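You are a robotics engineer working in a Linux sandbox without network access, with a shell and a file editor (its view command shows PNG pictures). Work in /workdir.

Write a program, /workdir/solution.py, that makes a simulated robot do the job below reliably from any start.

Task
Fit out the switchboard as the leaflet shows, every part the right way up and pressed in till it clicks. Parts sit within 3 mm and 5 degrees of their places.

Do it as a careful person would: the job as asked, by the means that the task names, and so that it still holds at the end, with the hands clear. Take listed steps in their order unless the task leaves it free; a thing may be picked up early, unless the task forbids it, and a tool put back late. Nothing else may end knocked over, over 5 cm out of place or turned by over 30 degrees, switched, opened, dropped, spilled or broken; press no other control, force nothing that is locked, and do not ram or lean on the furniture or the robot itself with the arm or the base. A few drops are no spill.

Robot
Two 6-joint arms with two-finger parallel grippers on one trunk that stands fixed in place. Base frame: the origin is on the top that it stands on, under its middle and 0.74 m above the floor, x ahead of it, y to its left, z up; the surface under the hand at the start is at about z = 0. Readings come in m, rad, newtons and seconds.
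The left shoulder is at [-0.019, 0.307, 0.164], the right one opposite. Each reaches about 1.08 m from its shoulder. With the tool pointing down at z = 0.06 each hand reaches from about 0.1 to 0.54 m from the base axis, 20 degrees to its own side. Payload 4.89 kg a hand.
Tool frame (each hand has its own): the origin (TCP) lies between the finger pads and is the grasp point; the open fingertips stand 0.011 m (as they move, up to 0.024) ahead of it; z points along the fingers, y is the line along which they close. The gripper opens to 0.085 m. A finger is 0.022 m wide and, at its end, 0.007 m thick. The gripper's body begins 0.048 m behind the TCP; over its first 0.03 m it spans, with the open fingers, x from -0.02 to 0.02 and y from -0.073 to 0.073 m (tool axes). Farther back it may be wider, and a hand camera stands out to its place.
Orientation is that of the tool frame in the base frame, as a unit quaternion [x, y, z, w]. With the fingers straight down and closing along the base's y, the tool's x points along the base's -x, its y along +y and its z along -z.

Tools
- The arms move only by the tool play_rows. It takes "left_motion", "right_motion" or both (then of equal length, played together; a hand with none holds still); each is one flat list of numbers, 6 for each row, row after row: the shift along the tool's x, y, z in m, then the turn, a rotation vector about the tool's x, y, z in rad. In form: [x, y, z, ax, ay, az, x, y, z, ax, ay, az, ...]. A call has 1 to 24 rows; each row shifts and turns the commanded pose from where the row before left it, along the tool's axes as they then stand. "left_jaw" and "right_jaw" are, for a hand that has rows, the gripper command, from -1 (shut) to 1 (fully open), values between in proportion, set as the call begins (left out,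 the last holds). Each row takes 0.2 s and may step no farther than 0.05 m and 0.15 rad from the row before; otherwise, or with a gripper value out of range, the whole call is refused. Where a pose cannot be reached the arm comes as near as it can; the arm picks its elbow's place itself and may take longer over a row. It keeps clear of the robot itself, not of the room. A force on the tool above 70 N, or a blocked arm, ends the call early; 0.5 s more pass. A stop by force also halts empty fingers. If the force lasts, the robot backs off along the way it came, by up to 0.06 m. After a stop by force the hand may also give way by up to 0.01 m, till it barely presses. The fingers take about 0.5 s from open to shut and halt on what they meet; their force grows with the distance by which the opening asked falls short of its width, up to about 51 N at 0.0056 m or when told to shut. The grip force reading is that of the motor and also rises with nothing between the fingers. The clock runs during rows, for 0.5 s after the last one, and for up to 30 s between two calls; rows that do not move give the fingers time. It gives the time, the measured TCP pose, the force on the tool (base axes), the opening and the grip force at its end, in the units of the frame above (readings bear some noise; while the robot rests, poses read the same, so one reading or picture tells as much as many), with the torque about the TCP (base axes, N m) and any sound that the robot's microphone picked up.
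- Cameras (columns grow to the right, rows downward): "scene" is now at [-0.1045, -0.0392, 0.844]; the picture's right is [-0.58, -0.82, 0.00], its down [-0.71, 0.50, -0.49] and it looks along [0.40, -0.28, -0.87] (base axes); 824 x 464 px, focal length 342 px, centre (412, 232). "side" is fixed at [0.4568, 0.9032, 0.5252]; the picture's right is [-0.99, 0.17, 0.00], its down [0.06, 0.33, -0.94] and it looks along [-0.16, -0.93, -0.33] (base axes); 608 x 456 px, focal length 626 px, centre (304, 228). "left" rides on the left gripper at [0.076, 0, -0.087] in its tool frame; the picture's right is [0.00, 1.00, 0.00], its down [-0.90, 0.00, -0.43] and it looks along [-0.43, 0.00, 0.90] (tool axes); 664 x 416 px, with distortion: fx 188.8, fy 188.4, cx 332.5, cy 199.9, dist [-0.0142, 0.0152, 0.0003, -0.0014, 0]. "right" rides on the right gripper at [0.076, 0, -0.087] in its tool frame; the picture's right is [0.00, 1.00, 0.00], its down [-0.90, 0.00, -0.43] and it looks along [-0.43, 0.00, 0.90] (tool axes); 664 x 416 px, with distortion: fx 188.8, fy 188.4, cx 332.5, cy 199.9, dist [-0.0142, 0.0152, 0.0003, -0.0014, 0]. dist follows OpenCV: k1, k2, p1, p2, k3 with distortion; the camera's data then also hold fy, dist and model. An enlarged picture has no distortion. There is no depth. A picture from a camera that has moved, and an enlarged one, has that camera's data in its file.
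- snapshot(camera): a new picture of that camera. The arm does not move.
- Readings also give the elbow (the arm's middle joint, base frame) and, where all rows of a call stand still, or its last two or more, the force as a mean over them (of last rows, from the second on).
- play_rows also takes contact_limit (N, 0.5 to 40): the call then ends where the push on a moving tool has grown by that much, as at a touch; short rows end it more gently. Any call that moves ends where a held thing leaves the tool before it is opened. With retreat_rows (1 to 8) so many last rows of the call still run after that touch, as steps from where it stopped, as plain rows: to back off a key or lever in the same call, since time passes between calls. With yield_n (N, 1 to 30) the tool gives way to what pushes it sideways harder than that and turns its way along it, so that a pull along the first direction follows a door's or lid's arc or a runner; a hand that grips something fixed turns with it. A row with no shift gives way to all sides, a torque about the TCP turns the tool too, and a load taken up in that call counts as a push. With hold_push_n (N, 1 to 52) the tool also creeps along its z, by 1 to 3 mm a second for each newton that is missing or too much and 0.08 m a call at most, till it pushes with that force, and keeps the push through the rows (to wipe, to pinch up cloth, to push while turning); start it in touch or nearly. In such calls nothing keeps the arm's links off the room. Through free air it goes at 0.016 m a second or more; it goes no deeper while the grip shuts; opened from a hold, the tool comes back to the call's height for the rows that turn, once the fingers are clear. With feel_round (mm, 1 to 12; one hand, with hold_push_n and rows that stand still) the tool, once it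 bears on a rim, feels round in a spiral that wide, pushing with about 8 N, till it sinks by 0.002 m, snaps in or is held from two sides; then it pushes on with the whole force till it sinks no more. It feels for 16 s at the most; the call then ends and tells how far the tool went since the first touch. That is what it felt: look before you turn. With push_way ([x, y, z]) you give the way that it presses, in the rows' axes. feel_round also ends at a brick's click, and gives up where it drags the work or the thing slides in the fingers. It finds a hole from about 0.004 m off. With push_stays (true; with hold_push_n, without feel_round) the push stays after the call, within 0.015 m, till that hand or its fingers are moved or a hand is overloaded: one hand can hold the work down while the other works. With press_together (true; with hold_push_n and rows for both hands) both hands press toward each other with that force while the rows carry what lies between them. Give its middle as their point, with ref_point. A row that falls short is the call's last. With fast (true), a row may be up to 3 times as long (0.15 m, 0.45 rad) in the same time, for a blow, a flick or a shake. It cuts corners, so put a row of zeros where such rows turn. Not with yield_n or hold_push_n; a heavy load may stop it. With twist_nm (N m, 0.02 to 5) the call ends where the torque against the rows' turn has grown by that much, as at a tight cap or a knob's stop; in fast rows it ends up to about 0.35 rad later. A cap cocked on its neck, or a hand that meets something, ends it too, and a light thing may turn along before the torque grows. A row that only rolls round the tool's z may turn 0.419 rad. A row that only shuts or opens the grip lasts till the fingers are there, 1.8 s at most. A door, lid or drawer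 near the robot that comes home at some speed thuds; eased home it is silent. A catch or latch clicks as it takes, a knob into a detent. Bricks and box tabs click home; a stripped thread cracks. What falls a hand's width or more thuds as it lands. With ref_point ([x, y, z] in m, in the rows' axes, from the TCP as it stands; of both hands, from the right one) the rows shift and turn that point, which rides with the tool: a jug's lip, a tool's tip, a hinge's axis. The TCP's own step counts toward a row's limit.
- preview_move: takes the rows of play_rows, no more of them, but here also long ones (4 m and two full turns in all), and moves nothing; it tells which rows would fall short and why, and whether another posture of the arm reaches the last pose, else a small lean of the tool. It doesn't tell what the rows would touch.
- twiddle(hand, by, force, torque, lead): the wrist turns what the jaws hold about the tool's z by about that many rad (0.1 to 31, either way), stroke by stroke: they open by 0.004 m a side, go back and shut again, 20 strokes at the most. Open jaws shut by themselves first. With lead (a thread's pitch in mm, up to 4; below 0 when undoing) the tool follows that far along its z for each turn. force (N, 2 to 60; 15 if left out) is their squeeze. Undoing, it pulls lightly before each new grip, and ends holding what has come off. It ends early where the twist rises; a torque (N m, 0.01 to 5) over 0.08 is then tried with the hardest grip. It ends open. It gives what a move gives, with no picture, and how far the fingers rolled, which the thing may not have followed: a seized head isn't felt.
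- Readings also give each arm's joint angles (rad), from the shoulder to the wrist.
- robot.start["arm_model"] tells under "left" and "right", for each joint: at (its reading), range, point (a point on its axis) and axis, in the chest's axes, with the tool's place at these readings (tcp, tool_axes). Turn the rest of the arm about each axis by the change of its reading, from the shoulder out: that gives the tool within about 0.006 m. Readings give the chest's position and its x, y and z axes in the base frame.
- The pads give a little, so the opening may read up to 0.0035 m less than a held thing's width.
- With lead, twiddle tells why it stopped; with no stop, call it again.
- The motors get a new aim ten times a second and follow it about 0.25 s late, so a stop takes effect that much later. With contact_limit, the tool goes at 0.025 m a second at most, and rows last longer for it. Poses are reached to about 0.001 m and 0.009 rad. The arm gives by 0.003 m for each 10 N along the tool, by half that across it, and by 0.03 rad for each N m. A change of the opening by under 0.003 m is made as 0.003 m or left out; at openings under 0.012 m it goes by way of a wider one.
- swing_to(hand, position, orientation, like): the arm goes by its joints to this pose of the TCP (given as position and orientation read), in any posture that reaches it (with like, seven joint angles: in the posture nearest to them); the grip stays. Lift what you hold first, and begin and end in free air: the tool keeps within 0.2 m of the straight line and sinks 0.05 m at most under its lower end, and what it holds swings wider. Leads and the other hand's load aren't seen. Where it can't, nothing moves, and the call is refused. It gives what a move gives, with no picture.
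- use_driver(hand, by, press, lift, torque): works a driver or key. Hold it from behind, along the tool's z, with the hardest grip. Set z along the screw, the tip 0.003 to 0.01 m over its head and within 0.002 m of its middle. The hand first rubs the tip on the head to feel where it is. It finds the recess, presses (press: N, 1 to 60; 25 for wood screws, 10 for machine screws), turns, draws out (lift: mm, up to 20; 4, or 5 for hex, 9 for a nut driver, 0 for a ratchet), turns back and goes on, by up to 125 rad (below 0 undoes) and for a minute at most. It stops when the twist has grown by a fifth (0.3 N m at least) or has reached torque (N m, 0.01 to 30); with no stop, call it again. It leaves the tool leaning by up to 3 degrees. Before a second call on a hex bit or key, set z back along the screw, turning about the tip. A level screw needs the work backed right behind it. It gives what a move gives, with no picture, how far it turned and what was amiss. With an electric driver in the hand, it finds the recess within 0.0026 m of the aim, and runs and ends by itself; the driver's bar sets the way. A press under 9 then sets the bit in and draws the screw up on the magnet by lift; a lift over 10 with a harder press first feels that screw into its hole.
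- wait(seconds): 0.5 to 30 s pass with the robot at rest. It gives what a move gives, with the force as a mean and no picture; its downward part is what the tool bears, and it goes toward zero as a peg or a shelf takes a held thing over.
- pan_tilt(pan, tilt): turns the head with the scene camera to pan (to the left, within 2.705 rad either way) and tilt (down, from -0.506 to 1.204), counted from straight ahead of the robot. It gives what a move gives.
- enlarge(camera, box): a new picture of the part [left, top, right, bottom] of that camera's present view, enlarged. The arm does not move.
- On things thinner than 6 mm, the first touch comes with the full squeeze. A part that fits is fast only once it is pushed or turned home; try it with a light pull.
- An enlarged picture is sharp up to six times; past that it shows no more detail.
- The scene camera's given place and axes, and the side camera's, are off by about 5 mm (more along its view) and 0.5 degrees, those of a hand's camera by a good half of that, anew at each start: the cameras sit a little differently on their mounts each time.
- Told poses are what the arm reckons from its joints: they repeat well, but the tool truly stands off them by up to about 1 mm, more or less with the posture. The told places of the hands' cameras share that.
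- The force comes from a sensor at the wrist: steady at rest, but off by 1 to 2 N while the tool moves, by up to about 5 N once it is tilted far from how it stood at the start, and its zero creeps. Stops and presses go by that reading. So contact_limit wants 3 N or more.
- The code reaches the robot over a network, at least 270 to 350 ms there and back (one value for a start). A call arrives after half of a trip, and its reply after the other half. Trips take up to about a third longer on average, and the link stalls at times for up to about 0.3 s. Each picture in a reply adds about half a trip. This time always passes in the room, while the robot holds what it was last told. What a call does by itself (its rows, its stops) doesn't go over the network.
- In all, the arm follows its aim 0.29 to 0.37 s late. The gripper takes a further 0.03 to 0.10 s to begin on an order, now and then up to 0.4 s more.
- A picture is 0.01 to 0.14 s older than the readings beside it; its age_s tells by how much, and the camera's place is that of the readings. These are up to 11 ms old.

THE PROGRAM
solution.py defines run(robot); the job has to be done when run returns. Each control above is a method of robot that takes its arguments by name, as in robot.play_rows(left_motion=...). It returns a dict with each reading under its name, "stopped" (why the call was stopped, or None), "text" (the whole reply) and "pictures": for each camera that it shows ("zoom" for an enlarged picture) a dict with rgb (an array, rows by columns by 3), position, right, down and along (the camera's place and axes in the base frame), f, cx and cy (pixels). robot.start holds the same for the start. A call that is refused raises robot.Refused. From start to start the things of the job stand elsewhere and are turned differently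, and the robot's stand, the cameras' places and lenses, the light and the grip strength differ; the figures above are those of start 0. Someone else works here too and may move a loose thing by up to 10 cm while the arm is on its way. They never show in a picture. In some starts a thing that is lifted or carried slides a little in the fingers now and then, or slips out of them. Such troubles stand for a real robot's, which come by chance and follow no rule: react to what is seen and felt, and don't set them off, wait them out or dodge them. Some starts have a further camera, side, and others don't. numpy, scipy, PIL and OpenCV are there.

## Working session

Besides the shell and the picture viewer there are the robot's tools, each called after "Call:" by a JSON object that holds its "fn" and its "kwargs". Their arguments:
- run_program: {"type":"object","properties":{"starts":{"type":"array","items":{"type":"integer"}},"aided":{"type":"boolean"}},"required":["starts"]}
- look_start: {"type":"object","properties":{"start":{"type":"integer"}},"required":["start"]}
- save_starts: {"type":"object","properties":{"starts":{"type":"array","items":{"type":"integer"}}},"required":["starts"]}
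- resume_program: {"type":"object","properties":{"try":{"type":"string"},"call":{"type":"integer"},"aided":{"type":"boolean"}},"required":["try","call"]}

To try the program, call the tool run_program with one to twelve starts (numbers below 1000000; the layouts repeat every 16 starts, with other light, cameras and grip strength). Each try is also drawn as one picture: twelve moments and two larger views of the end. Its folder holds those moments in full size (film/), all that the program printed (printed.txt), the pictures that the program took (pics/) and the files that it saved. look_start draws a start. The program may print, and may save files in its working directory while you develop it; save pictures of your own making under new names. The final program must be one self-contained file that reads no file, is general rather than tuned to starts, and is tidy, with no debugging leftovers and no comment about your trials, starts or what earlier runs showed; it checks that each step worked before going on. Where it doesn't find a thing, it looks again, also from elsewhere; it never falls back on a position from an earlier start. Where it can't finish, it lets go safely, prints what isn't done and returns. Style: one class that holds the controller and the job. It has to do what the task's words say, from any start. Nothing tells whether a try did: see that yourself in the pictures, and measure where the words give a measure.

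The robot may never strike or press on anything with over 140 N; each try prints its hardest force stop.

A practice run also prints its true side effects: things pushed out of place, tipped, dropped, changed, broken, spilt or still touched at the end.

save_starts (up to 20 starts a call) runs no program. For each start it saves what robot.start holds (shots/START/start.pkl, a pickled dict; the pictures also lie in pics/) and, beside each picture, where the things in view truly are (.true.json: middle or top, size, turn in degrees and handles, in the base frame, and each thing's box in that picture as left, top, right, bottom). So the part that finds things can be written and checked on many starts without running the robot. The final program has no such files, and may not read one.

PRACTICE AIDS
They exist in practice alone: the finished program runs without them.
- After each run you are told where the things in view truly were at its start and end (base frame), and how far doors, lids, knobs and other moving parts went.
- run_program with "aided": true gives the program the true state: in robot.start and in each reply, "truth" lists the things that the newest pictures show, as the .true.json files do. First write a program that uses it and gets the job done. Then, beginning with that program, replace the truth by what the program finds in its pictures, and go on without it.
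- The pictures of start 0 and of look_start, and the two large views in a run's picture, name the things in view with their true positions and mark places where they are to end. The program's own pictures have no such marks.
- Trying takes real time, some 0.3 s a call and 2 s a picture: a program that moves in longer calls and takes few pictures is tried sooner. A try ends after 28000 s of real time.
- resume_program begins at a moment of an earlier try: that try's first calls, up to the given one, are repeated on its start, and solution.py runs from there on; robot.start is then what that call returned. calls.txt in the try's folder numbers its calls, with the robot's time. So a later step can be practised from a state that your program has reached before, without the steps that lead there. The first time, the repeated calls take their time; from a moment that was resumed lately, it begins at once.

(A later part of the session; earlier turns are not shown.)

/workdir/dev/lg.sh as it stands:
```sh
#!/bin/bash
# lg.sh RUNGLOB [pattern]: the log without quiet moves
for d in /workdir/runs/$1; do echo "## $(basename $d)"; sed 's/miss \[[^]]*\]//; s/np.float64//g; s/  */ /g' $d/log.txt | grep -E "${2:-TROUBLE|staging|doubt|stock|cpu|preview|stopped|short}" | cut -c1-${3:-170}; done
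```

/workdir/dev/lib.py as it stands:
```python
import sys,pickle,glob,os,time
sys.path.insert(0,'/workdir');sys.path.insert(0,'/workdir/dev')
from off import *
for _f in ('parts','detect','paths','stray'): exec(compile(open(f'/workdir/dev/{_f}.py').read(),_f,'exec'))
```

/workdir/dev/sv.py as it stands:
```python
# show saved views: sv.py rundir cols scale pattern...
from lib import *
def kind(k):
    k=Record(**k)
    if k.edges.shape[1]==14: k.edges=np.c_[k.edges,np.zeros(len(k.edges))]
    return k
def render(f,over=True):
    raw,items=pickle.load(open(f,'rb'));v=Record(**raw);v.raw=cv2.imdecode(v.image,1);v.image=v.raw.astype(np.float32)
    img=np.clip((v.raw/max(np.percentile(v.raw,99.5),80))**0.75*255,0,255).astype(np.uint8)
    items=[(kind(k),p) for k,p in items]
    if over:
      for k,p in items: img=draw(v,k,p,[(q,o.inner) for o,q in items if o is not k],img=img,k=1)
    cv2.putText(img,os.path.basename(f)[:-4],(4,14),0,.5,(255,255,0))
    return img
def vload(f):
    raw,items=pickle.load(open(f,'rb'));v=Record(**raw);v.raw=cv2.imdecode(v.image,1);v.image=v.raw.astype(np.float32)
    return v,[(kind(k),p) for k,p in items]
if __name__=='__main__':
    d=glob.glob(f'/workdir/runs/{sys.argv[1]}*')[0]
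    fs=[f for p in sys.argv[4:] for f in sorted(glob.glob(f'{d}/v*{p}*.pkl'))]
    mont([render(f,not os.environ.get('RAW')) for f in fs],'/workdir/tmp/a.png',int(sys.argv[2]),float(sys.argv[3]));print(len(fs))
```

Call:
{"fn": "run_program", "kwargs": {"starts": [2,3,6,8,11,13], "aided": true}}

```text
start 2: the program ran to its end; ended at 2704 s after 1606 calls; force stops 0; side effects: none; picture: runs/032_start2/film.png
truly, at the start (base frame, m): grid frame middle [0.359, -0.117, 0.007], turned -82.0 degrees; pilot lamp module middle [0.089, -0.541, 0.016], turned -80.0 degrees; rocker switch module middle [0.2, -0.177, 0.017], turned -95.0 degrees; rocker switch module middle [0.15, -0.672, 0.017], turned -97.0 degrees; rocker switch module middle [0.225, -0.137, 0.017], turned -87.0 degrees; bell push module middle [0.142, -0.089, 0.017], turned -127.0 degrees; fan regulator module middle [0.165, 0.07, 0.02], turned -115.0 degrees; dimmer module middle [0.296, 0.058, 0.02], turned -104.0 degrees; power switch module middle [0.162, -0.745, 0.017], turned -63.0 degrees; socket module middle [0.172, -0.898, 0.015], turned -66.0 degrees; rocker switch module middle [0.212, -0.608, 0.017], turned -53.0 degrees; rocker switch module middle [0.208, -0.055, 0.017], turned -58.0 degrees; charging port module middle [0.137, -0.23, 0.015], turned -66.0 degrees; power switch module middle [0.214, -0.686, 0.017], turned -85.0 degrees; socket module middle [0.295, -0.876, 0.015], turned -105.0 degrees; cover plate middle [0.37, -0.667, 0.006], turned -82.0 degrees
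truly, at the end (base frame, m): grid frame middle [0.273, -0.4, 0.051], turned -90.0 degrees; pilot lamp module middle [0.303, -0.311, 0.052], turned -91.0 degrees; rocker switch module middle [0.303, -0.356, 0.053], turned -90.0 degrees; rocker switch module middle [0.303, -0.378, 0.053], turned -90.0 degrees; rocker switch module middle [0.303, -0.333, 0.053], turned -89.0 degrees; bell push module middle [0.303, -0.4, 0.053], turned -90.0 degrees; fan regulator module middle [0.303, -0.434, 0.056], turned -90.0 degrees; dimmer module middle [0.303, -0.478, 0.056], turned -90.0 degrees; power switch module middle [0.243, -0.311, 0.053], turned -90.0 degrees; socket module middle [0.243, -0.344, 0.051], turned -90.0 degrees; rocker switch module middle [0.243, -0.4, 0.053], turned -90.0 degrees; rocker switch module middle [0.243, -0.378, 0.053], turned -90.0 degrees; charging port module middle [0.243, -0.422, 0.051], turned -90.0 degrees; power switch module middle [0.243, -0.445, 0.053], turned -91.0 degrees; socket module middle [0.243, -0.478, 0.051], turned -90.0 degrees; cover plate middle [0.273, -0.4, 0.058], turned -90.0 degrees
grid frame: it did not go home.
power switch: the fingers did not close on it.
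power switch: dropped on purpose.
rocker switch: dropped on purpose.
cover plate: the hand was stopped.
blue knob: dropped on purpose.
phone adaptor: dropped on purpose.
phone adaptor: it lies out of reach.
phone adaptor: it lies out of reach.
phone adaptor: it lies out of reach.
phone adaptor: it lies out of reach.
phone adaptor: it lies out of reach.
phone adaptor: it lies out of reach.
phone adaptor: it lies out of reach.
phone adaptor: it lies out of reach.
phone adaptor: it lies out of reach.
phone adaptor: it lies out of reach.
phone adaptor: it lies out of reach.

start 3: the program ran to its end; ended at 2170 s after 1265 calls; force stops 0; side effects: none; picture: runs/032_start3/film.png
truly, at the start (base frame, m): grid frame middle [0.325, -0.11, 0.007], turned -88.0 degrees; pilot lamp module middle [0.115, -0.646, 0.016], turned -103.0 degrees; rocker switch module middle [0.143, -0.324, 0.017], turned -90.0 degrees; rocker switch module middle [0.174, -0.741, 0.017], turned -71.0 degrees; rocker switch module middle [0.174, -0.122, 0.017], turned -103.0 degrees; bell push module middle [0.142, -0.012, 0.017], turned -77.0 degrees; fan regulator module middle [0.089, 0.051, 0.02], turned -107.0 degrees; dimmer module middle [0.255, 0.107, 0.02], turned -112.0 degrees; power switch module middle [0.204, -0.795, 0.017], turned -85.0 degrees; socket module middle [0.131, -0.832, 0.015], turned -123.0 degrees; rocker switch module middle [0.203, -0.615, 0.017], turned -53.0 degrees; rocker switch module middle [0.099, -0.172, 0.017], turned -66.0 degrees; charging port module middle [0.144, -0.24, 0.015], turned -72.0 degrees; power switch module middle [0.12, -0.573, 0.017], turned -107.0 degrees; socket module middle [0.245, -0.869, 0.015],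 turned -84.0 degrees; cover plate middle [0.338, -0.682, 0.006], turned -88.0 degrees
truly, at the end (base frame, m): grid frame middle [0.273, -0.4, 0.051], turned -90.0 degrees; pilot lamp module middle [0.303, -0.311, 0.052], turned -90.0 degrees; rocker switch module middle [0.243, -0.4, 0.053], turned -90.0 degrees; rocker switch module middle [0.303, -0.355, 0.053], turned -90.0 degrees; rocker switch module middle [0.303, -0.333, 0.053], turned -89.0 degrees; bell push module middle [0.303, -0.4, 0.053], turned -90.0 degrees; fan regulator module middle [0.303, -0.433, 0.056], turned -90.0 degrees; dimmer module middle [0.303, -0.478, 0.056], turned -90.0 degrees; power switch module middle [0.243, -0.311, 0.053], turned -90.0 degrees; socket module middle [0.243, -0.344, 0.051], turned -90.0 degrees; rocker switch module middle [0.243, -0.378, 0.053], turned -90.0 degrees; rocker switch module middle [0.303, -0.378, 0.053], turned -90.0 degrees; charging port module middle [0.243, -0.422, 0.051], turned -91.0 degrees; power switch module middle [0.243, -0.445, 0.053], turned -90.0 degrees; socket module middle [0.243, -0.478, 0.051], turned -90.0 degrees; cover plate middle [0.273, -0.4, 0.058], turned -90.0 degrees
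bell push: dropped on purpose.
fan regulator: dropped on purpose.
rocker switch: the hand was stopped on its way.
orange knob: dropped on purpose.
phone adaptor: dropped on purpose.

start 6: the program ran to its end; ended at 211 s after 99 calls; force stops 0; side effects: none; picture: runs/032_start6/film.png
truly, at the start (base frame, m): grid frame middle [0.329, -0.138, 0.007], turned -88.0 degrees; pilot lamp module middle [0.14, -0.611, 0.016], turned -114.0 degrees; rocker switch module middle [0.105, -0.271, 0.017], turned -123.0 degrees; rocker switch module middle [0.221, -0.743, 0.017], turned -77.0 degrees; rocker switch module middle [0.212, -0.194, 0.017], turned -90.0 degrees; bell push module middle [0.134, -0.01, 0.017], turned -98.0 degrees; fan regulator module middle [0.09, 0.05, 0.02], turned -96.0 degrees; dimmer module middle [0.203, 0.058, 0.02], turned -102.0 degrees; power switch module middle [0.147, -0.699, 0.017], turned -102.0 degrees; socket module middle [0.14, -0.784, 0.015], turned -108.0 degrees; rocker switch module middle [0.163, -0.526, 0.017], turned -89.0 degrees; rocker switch module middle [0.121, -0.07, 0.017], turned -94.0 degrees; charging port module middle [0.151, -0.142, 0.015], turned -101.0 degrees; power switch module middle [0.225, -0.7, 0.017], turned -94.0 degrees; socket module middle [0.254, -0.862, 0.015], turned -120.0 degrees; cover plate middle [0.343, -0.685, 0.006], turned -90.0 degrees
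truly, at the end (base frame, m): grid frame middle [0.272, -0.401, 0.056], turned -90.0 degrees; pilot lamp module middle [0.14, -0.611, 0.016], turned -114.0 degrees; rocker switch module middle [0.105, -0.271, 0.017], turned -123.0 degrees; rocker switch module middle [0.221, -0.743, 0.017], turned -77.0 degrees; rocker switch module middle [0.212, -0.194, 0.017], turned -90.0 degrees; bell push module middle [0.134, -0.01, 0.017], turned -98.0 degrees; fan regulator module middle [0.09, 0.05, 0.02], turned -96.0 degrees; dimmer module middle [0.203, 0.058, 0.02], turned -102.0 degrees; power switch module middle [0.147, -0.699, 0.017], turned -102.0 degrees; socket module middle [0.14, -0.784, 0.015], turned -108.0 degrees; rocker switch module middle [0.163, -0.526, 0.017], turned -89.0 degrees; rocker switch module middle [0.121, -0.07, 0.017], turned -94.0 degrees; charging port module middle [0.151, -0.142, 0.015], turned -101.0 degrees; power switch module middle [0.225, -0.7, 0.017], turned -94.0 degrees; socket module middle [0.254, -0.862, 0.015], turned -120.0 degrees; cover plate middle [0.343, -0.685, 0.006], turned -90.0 degrees
grid frame: it is not at its seat.

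start 8: the program ran to its end; ended at 1709 s after 1244 calls; force stops 0; side effects: none; picture: runs/032_start8/film.png
truly, at the start (base frame, m): grid frame middle [0.362, -0.216, 0.007], turned -91.0 degrees; pilot lamp module middle [0.224, -0.735, 0.016], turned -124.0 degrees; rocker switch module middle [0.159, -0.317, 0.017], turned -76.0 degrees; rocker switch module middle [0.094, -0.716, 0.017], turned -89.0 degrees; rocker switch module middle [0.222, -0.246, 0.017], turned -103.0 degrees; bell push module middle [0.201, -0.079, 0.017], turned -111.0 degrees; fan regulator module middle [0.073, -0.16, 0.02], turned -118.0 degrees; dimmer module middle [0.182, -0.008, 0.02], turned -124.0 degrees; power switch module middle [0.123, -0.9, 0.017], turned -64.0 degrees; socket module middle [0.214, -0.949, 0.015], turned -102.0 degrees; rocker switch module middle [0.161, -0.664, 0.017], turned -75.0 degrees; rocker switch module middle [0.179, -0.153, 0.017], turned -104.0 degrees; charging port module middle [0.136, -0.24, 0.015], turned -99.0 degrees; power switch module middle [0.174, -0.799, 0.017], turned -82.0 degrees; socket module middle [0.284, -0.966, 0.015], turned -95.0 degrees; cover plate middle [0.343, -0.785, 0.006], turned -90.0 degrees
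truly, at the end (base frame, m): grid frame middle [0.273, -0.5, 0.051], turned -90.0 degrees; pilot lamp module middle [0.303, -0.411, 0.052], turned -90.0 degrees; rocker switch module middle [0.359, -0.467, 0.07], turned -107.0 degrees; rocker switch module middle [0.303, -0.433, 0.053], turned -90.0 degrees; rocker switch module middle [0.243, -0.478, 0.053], turned -90.0 degrees; bell push module middle [0.303, -0.5, 0.053], turned -90.0 degrees; fan regulator module middle [0.303, -0.533, 0.056], turned -90.0 degrees; dimmer module middle [0.303, -0.578, 0.056], turned -90.0 degrees; power switch module middle [0.123, -0.9, 0.017], turned -64.0 degrees; socket module middle [0.243, -0.444, 0.051], turned -90.0 degrees; rocker switch module middle [0.303, -0.478, 0.053], turned -90.0 degrees; rocker switch module middle [0.303, -0.455, 0.053], turned -90.0 degrees; charging port module middle [0.136, -0.24, 0.015], turned -99.0 degrees; power switch module middle [0.243, -0.411, 0.053], turned -90.0 degrees; socket module middle [0.284, -0.966, 0.015], turned -95.0 degrees; cover plate middle [0.343, -0.785, 0.006], turned -90.0 degrees
power switch: dropped on purpose.
rocker switch: dropped on purpose.
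rocker switch: it did not snap in.
rocker switch: it did not snap in.
rocker switch: it did not snap in.
rocker switch: it did not snap in.
rocker switch: it did not snap in.
rocker switch: it did not snap in.
rocker switch: it did not snap in.
rocker switch: it did not snap in.
rocker switch: it did not snap in.
rocker switch: it did not snap in.
rocker switch: it did not snap in.

start 11: the program ran to its end; ended at 2233 s after 1446 calls; force stops 0; side effects: none; picture: runs/032_start11/film.png
truly, at the start (base frame, m): grid frame middle [0.333, -0.112, 0.007], turned -88.0 degrees; pilot lamp module middle [0.094, -0.538, 0.016], turned -64.0 degrees; rocker switch module middle [0.199, -0.237, 0.017], turned -85.0 degrees; rocker switch module middle [0.221, -0.643, 0.017], turned -105.0 degrees; rocker switch module middle [0.14, -0.137, 0.017], turned -75.0 degrees; bell push module middle [0.107, -0.056, 0.017], turned -84.0 degrees; fan regulator module middle [0.139, 0.018, 0.02], turned -81.0 degrees; dimmer module middle [0.222, 0.083, 0.02], turned -70.0 degrees; power switch module middle [0.113, -0.716, 0.017], turned -76.0 degrees; socket module middle [0.14, -0.777, 0.015], turned -71.0 degrees; rocker switch module middle [0.172, -0.572, 0.017], turned -63.0 degrees; rocker switch module middle [0.18, -0.074, 0.017], turned -99.0 degrees; charging port module middle [0.102, -0.2, 0.015], turned -107.0 degrees; power switch module middle [0.11, -0.63, 0.017], turned -82.0 degrees; socket module middle [0.234, -0.849, 0.015], turned -115.0 degrees; cover plate middle [0.343, -0.673, 0.006], turned -90.0 degrees
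truly, at the end (base frame, m): grid frame middle [0.273, -0.4, 0.051], turned -90.0 degrees; pilot lamp module middle [0.303, -0.311, 0.052], turned -90.0 degrees; rocker switch module middle [0.243, -0.378, 0.053], turned -90.0 degrees; rocker switch module middle [0.303, -0.333, 0.053], turned -90.0 degrees; rocker switch module middle [0.303, -0.378, 0.053], turned -90.0 degrees; bell push module middle [0.303, -0.4, 0.053], turned -90.0 degrees; fan regulator module middle [0.303, -0.433, 0.056], turned -90.0 degrees; dimmer module middle [0.303, -0.478, 0.056], turned -90.0 degrees; power switch module middle [0.243, -0.311, 0.053], turned -89.0 degrees; socket module middle [0.243, -0.344, 0.051], turned -90.0 degrees; rocker switch module middle [0.243, -0.4, 0.053], turned -90.0 degrees; rocker switch module middle [0.303, -0.355, 0.053], turned -90.0 degrees; charging port module middle [0.243, -0.422, 0.051], turned -90.0 degrees; power switch module middle [0.243, -0.445, 0.053], turned -90.0 degrees; socket module middle [0.243, -0.478, 0.051], turned -90.0 degrees; cover plate middle [0.273, -0.4, 0.058], turned -90.0 degrees
rocker switch: it no longer lies where it was seen.
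dimmer: dropped on purpose.
charging port: dropped on purpose.
blue knob: dropped on purpose.
blue knob: it no longer lies where it was seen.
blue knob: it no longer lies where it was seen.
blue knob: it no longer lies where it was seen.
blue knob: it no longer lies where it was seen.
blue knob: the hand fell short.
blue knob: the hand fell short.
blue knob: the hand fell short.
blue knob: it no longer lies where it was seen.
blue knob: it no longer lies where it was seen.
blue knob: it no longer lies where it was seen.
blue knob: it no longer lies where it was seen.

start 13: the program ran to its end; ended at 1612 s after 1013 calls; force stops 0; side effects: none; picture: runs/032_start13/film.png
truly, at the start (base frame, m): grid frame middle [0.336, -0.108, 0.007], turned -93.0 degrees; pilot lamp module middle [0.118, -0.525, 0.016], turned -74.0 degrees; rocker switch module middle [0.114, -0.277, 0.017], turned -92.0 degrees; rocker switch module middle [0.145, -0.642, 0.017], turned -106.0 degrees; rocker switch module middle [0.147, -0.112, 0.017], turned -108.0 degrees; bell push module middle [0.084, -0.055, 0.017], turned -66.0 degrees; fan regulator module middle [0.119, 0.032, 0.02], turned -81.0 degrees; dimmer module middle [0.239, 0.09, 0.02], turned -91.0 degrees; power switch module middle [0.157, -0.741, 0.017], turned -68.0 degrees; socket module middle [0.105, -0.882, 0.015], turned -68.0 degrees; rocker switch module middle [0.187, -0.577, 0.017], turned -81.0 degrees; rocker switch module middle [0.215, -0.093, 0.017], turned -102.0 degrees; charging port module middle [0.147, -0.196, 0.015], turned -75.0 degrees; power switch module middle [0.169, -0.695, 0.017], turned -91.0 degrees; socket module middle [0.202, -0.867, 0.015], turned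 -94.0 degrees; cover plate middle [0.339, -0.692, 0.006], turned -90.0 degrees
truly, at the end (base frame, m): grid frame middle [0.273, -0.4, 0.051], turned -90.0 degrees; pilot lamp module middle [0.303, -0.311, 0.052], turned -90.0 degrees; rocker switch module middle [0.243, -0.378, 0.053], turned -91.0 degrees; rocker switch module middle [0.303, -0.378, 0.053], turned -91.0 degrees; rocker switch module middle [0.303, -0.355, 0.053], turned -90.0 degrees; bell push module middle [0.303, -0.4, 0.053], turned -90.0 degrees; fan regulator module middle [0.303, -0.433, 0.056], turned -90.0 degrees; dimmer module middle [0.303, -0.478, 0.056], turned -90.0 degrees; power switch module middle [0.243, -0.311, 0.053], turned -90.0 degrees; socket module middle [0.243, -0.344, 0.051], turned -90.0 degrees; rocker switch module middle [0.243, -0.4, 0.053], turned -91.0 degrees; rocker switch module middle [0.303, -0.333, 0.053], turned -90.0 degrees; charging port module middle [0.243, -0.422, 0.051], turned -90.0 degrees; power switch module middle [0.243, -0.445, 0.053], turned -89.0 degrees; socket module middle [0.243, -0.478, 0.051], turned -90.0 degrees; cover plate middle [0.273, -0.4, 0.058], turned -90.0 degrees
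pilot lamp: the hand fell short.
pilot lamp: dropped on purpose.
white socket: dropped on purpose.
orange knob: dropped on purpose.
night light: dropped on purpose.
```

```bash
cd /workdir/dev; ./lg.sh '032_start6' 'grip|pick|held|anchor| at |inserted|loose|pressed|nudge|TROUBLE|mount' 170; ./lg.sh '032_start2' 'grip|pick|held|anchor| at |inserted|loose|pressed|nudge|TROUBLE|mount' 170 | head -32; python3 sv.py 032_start6 3 0.75 align loose
```

```text
## 032_start6
[29 39] mount [-1.24 1.43 1.79 0.82 4.13 0.6 ] box [ 271.92 -399.3 0.48 0. 0. -1574.09] 0.99
[31 39] grip (270, 0, (0.0), (25.0))
[34 56] pick grid frame [ 0.24 0.24 0.74 -0.01 0.01 0.82] 0.74 [0.91 0.67]
[38 63] held [-0.07 -0.03 0.19 -3.31 -0.87 0.93] 0.82 616
[41 66] held [-0.08 -0.02 0.19 -3.53 -0.93 0.49] 0.84 616
[44 77] held [-0.08 0.01 0.19 -2.24 -0.79 -0.19] 0.83 616
[48 83] held [-0.08 0.04 0.19 -2.85 -0.75 0.11] 0.83 616
[48 83] anchor [0.25 0.21 0.23] [0.25 0.21 0.23] 0.84 89
[48 83] at [-70.35 12.9 24.83 0.71 1.43 1.48]
[50 88] inserted 1.5 gap 1.5
[55 94] anchor [-0.29 0. 0.05] [-0.04 0.21 0.28] 0.38 57
[55 94] loose [ 0.4 -0.38 2.85 -49. 14.23 8.69] [0.48 0.43 0.48 0.27 0.27 0.28 0.21] 0.51
[55 94] TROUBLE it is not at its seat
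## 032_start2
[29 40] mount [ 0.82 0.29 -0.45 -6.12 -0.94 3.74] box [ 272.5 -399.43 -0.28 0. 0. -1570.48] 0.99
[31 40] grip (270, 0, (0.0), (25.0))
[34 58] pick grid frame [ 0.84 0.33 0.07 -0.01 0. -0.64] 0.78 [0.96 0.68]
[38 64] held [-0.13 0.12 0.14 -5.52 0.05 -2.31] 0.93 620
[41 68] held [-0.12 0.11 0.18 -5.53 -0.22 -2.08] 0.92 620
[44 79] held [-0.1 0.12 0.17 -4.94 -0.27 -1.09] 0.91 620
[48 85] held [-0.09 0.11 0.17 -5.41 -0.26 -0.63] 0.92 620
[48 85] anchor [-0.13 0.3 0.13] [-0.13 0.3 0.13] 0.86 90
[48 85] at [-69.98 12.12 25.29 -0.28 -1.83 4.52]
[50 87] held [-0.08 0.12 0.17 -5.29 -0.23 -0.38] 0.93 620
[50 87] anchor [-0.14 -0.04 0.06] [-0.27 0.26 0.19] 0.79 90
[50 87] at [-70.14 12.13 24.77 1.13 -1.66 -2.46]
[52 92] inserted 1.5 gap 1.5
[57 97] anchor [-0.56 -0. 0.08] [-0.83 0.26 0.27] 0.45 57
[57 97] loose [ 0.48 -1.82 6.1 -67.54 1.64 -2.76] [0.52 0.86 0.51 0.31 0.37 0.26 0.26] 0.9
[61 104] TROUBLE it did not go home
[70 114] held [ -0.07 0.05 -0.98 -65.74 2.31 1.29] 0.94 1250
[73 121] held [ -0.07 0.06 -0.96 -65.15 2.47 1.22] 0.93 625
[77 127] held [ -0.06 0.02 -0.94 -65.52 2.46 1.09] 0.93 625
[77 127] anchor [ 0.69 -0.01 -0.17] [-0.14 0.25 0.1 ] 0.71 98
[77 127] at [-70.11 13.18 25.06 -5.59 0.81 -2.09]
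[79 133] inserted 1.94 gap 1.5
[84 137] anchor [-0.26 -0. 0.04] [-0.4 0.25 0.14] 0.98 57
[84 137] loose [-0.06 0.21 1.61 -0.38 2.07 -1.69] [0.85 0.85 0.42 0.31 0.27 0.25 0.19] 0.9
[92 152] pressed 5.13 [-10.0, 4.8, 48.6] True
[96 154] grip (180, 40, (3.115), (0.0), 0, 0)
[99 160] pick pilot lamp [-0.01 -0.59 -0.26 0. -0. 0.29] 1.0 [1.17 0.84]
[110 179] grip (180, 0, (3.115), (0.0))
[113 183] pick pilot lamp [ 0.07 0.33 0.11 -0. 0. -5.62] 0.97 [1.44 0.72]
[117 190] held [ 0.06 0.13 -0.72 -1.83 9.09 -1.51] 0.95 111
[120 193] held [ 0.04 0.12 -0.7 -2.49 8.3 -2.96] 0.96 111
2
```

View /workdir/tmp/a.png

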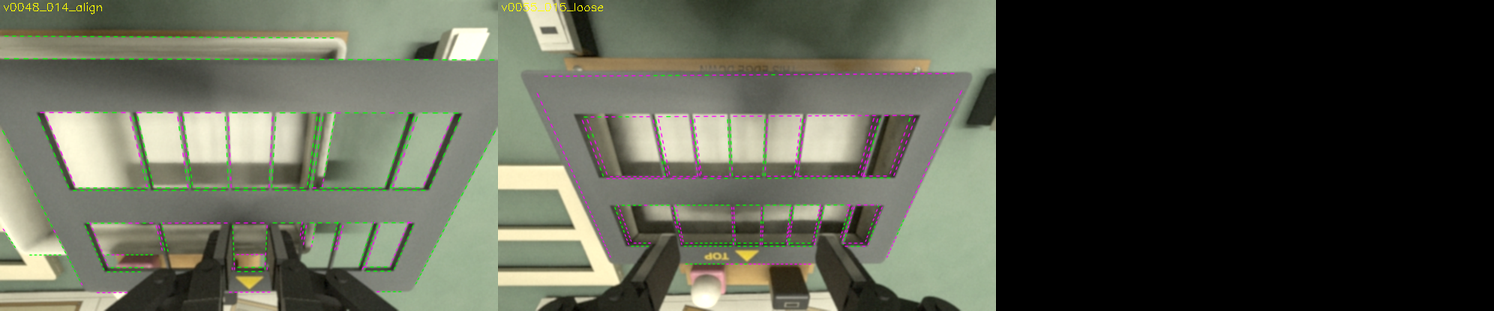

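```bash
cd /workdir; ls; ls dev; wc -l dev/*.py
```

```text
__pycache__
dev
mont.py
pics
runs
shots
solution.py
start0
tmp
an1.py
b1.py
b2.py
b3.py
b4.py
b5.py
b6.py
b7.py
b8.py
build.sh
c1.py
c2.py
core.py
ctx.sh
d1.py
d2.py
detect.py
devtools.py
e1.py
e10.py
e2.py
e3.py
e4.py
e5.py
e6.py
e7.py
e8.py
e9.py
ed.py
full.py
g1.py
job.py
job_026.py
job_028.py
job_030.py
job_old.py
kin.py
l1.py
lg.sh
lib.py
lib2.py
m1.py
m10.py
m11.py
m2.py
m3.py
m4.py
m5.py
m6.py
m7.py
m8.py
m9.py
main.py
off.py
p1.py
p10.py
p2.py
p3.py
p4.py
p5.py
p6.py
p7.py
p8.py
p9.py
parts.py
paths.py
paths_026.py
paths_028.py
paths_030.py
probe1.py
q1.py
q2.py
q3.py
q4.py
q5.py
q6.py
q7.py
q8.py
r1.py
r10.py
r11.py
r12.py
r2.py
r3.py
r4.py
r5.py
r6.py
r7.py
r8.py
r9.py
robot0.py
s1.py
s2.py
s3.py
s4.py
s5.py
s6.py
s7.py
s8.py
s9.py
stray.py
sv.py
t1.py
t2.py
t3.py
xlib.py
    29 dev/an1.py
    10 dev/b1.py
    30 dev/b2.py
    10 dev/b3.py
    16 dev/b4.py
    10 dev/b5.py
    30 dev/b6.py
    12 dev/b7.py
    23 dev/b8.py
    33 dev/c1.py
    12 dev/c2.py
   280 dev/core.py
    25 dev/d1.py
    23 dev/d2.py
   224 dev/detect.py
    29 dev/devtools.py
    26 dev/e1.py
    19 dev/e10.py
    23 dev/e2.py
    31 dev/e3.py
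    15 dev/e4.py
    15 dev/e5.py
    16 dev/e6.py
    16 dev/e7.py
    33 dev/e8.py
    51 dev/e9.py
     4 dev/ed.py
     2 dev/full.py
    27 dev/g1.py
   732 dev/job.py
   465 dev/job_026.py
   588 dev/job_028.py
   628 dev/job_030.py
   281 dev/job_old.py
    13 dev/kin.py
    15 dev/l1.py
     4 dev/lib.py
    11 dev/lib2.py
    29 dev/m1.py
    11 dev/m10.py
    11 dev/m11.py
    16 dev/m2.py
    11 dev/m3.py
    10 dev/m4.py
    39 dev/m5.py
    33 dev/m6.py
    12 dev/m7.py
    13 dev/m8.py
     6 dev/m9.py
     4 dev/main.py
    82 dev/off.py
    23 dev/p1.py
    19 dev/p10.py
    29 dev/p2.py
    16 dev/p3.py
    17 dev/p4.py
    24 dev/p5.py
    23 dev/p6.py
    10 dev/p7.py
    16 dev/p8.py
    16 dev/p9.py
   190 dev/parts.py
   314 dev/paths.py
   250 dev/paths_026.py
   266 dev/paths_028.py
   267 dev/paths_030.py
    28 dev/probe1.py
     6 dev/q1.py
     9 dev/q2.py
    13 dev/q3.py
    15 dev/q4.py
     4 dev/q5.py
     8 dev/q6.py
    17 dev/q7.py
    13 dev/q8.py
    35 dev/r1.py
    13 dev/r10.py
    21 dev/r11.py
    21 dev/r12.py
    11 dev/r2.py
    20 dev/r3.py
    18 dev/r4.py
    31 dev/r5.py
    24 dev/r6.py
    12 dev/r7.py
    21 dev/r8.py
    11 dev/r9.py
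    30 dev/robot0.py
    15 dev/s1.py
    10 dev/s2.py
    16 dev/s3.py
    16 dev/s4.py
    11 dev/s5.py
    13 dev/s6.py
    15 dev/s7.py
    14 dev/s8.py
    15 dev/s9.py
   134 dev/stray.py
    21 dev/sv.py
    15 dev/t1.py
    12 dev/t2.py
    10 dev/t3.py
    76 dev/xlib.py
  6342 total
```

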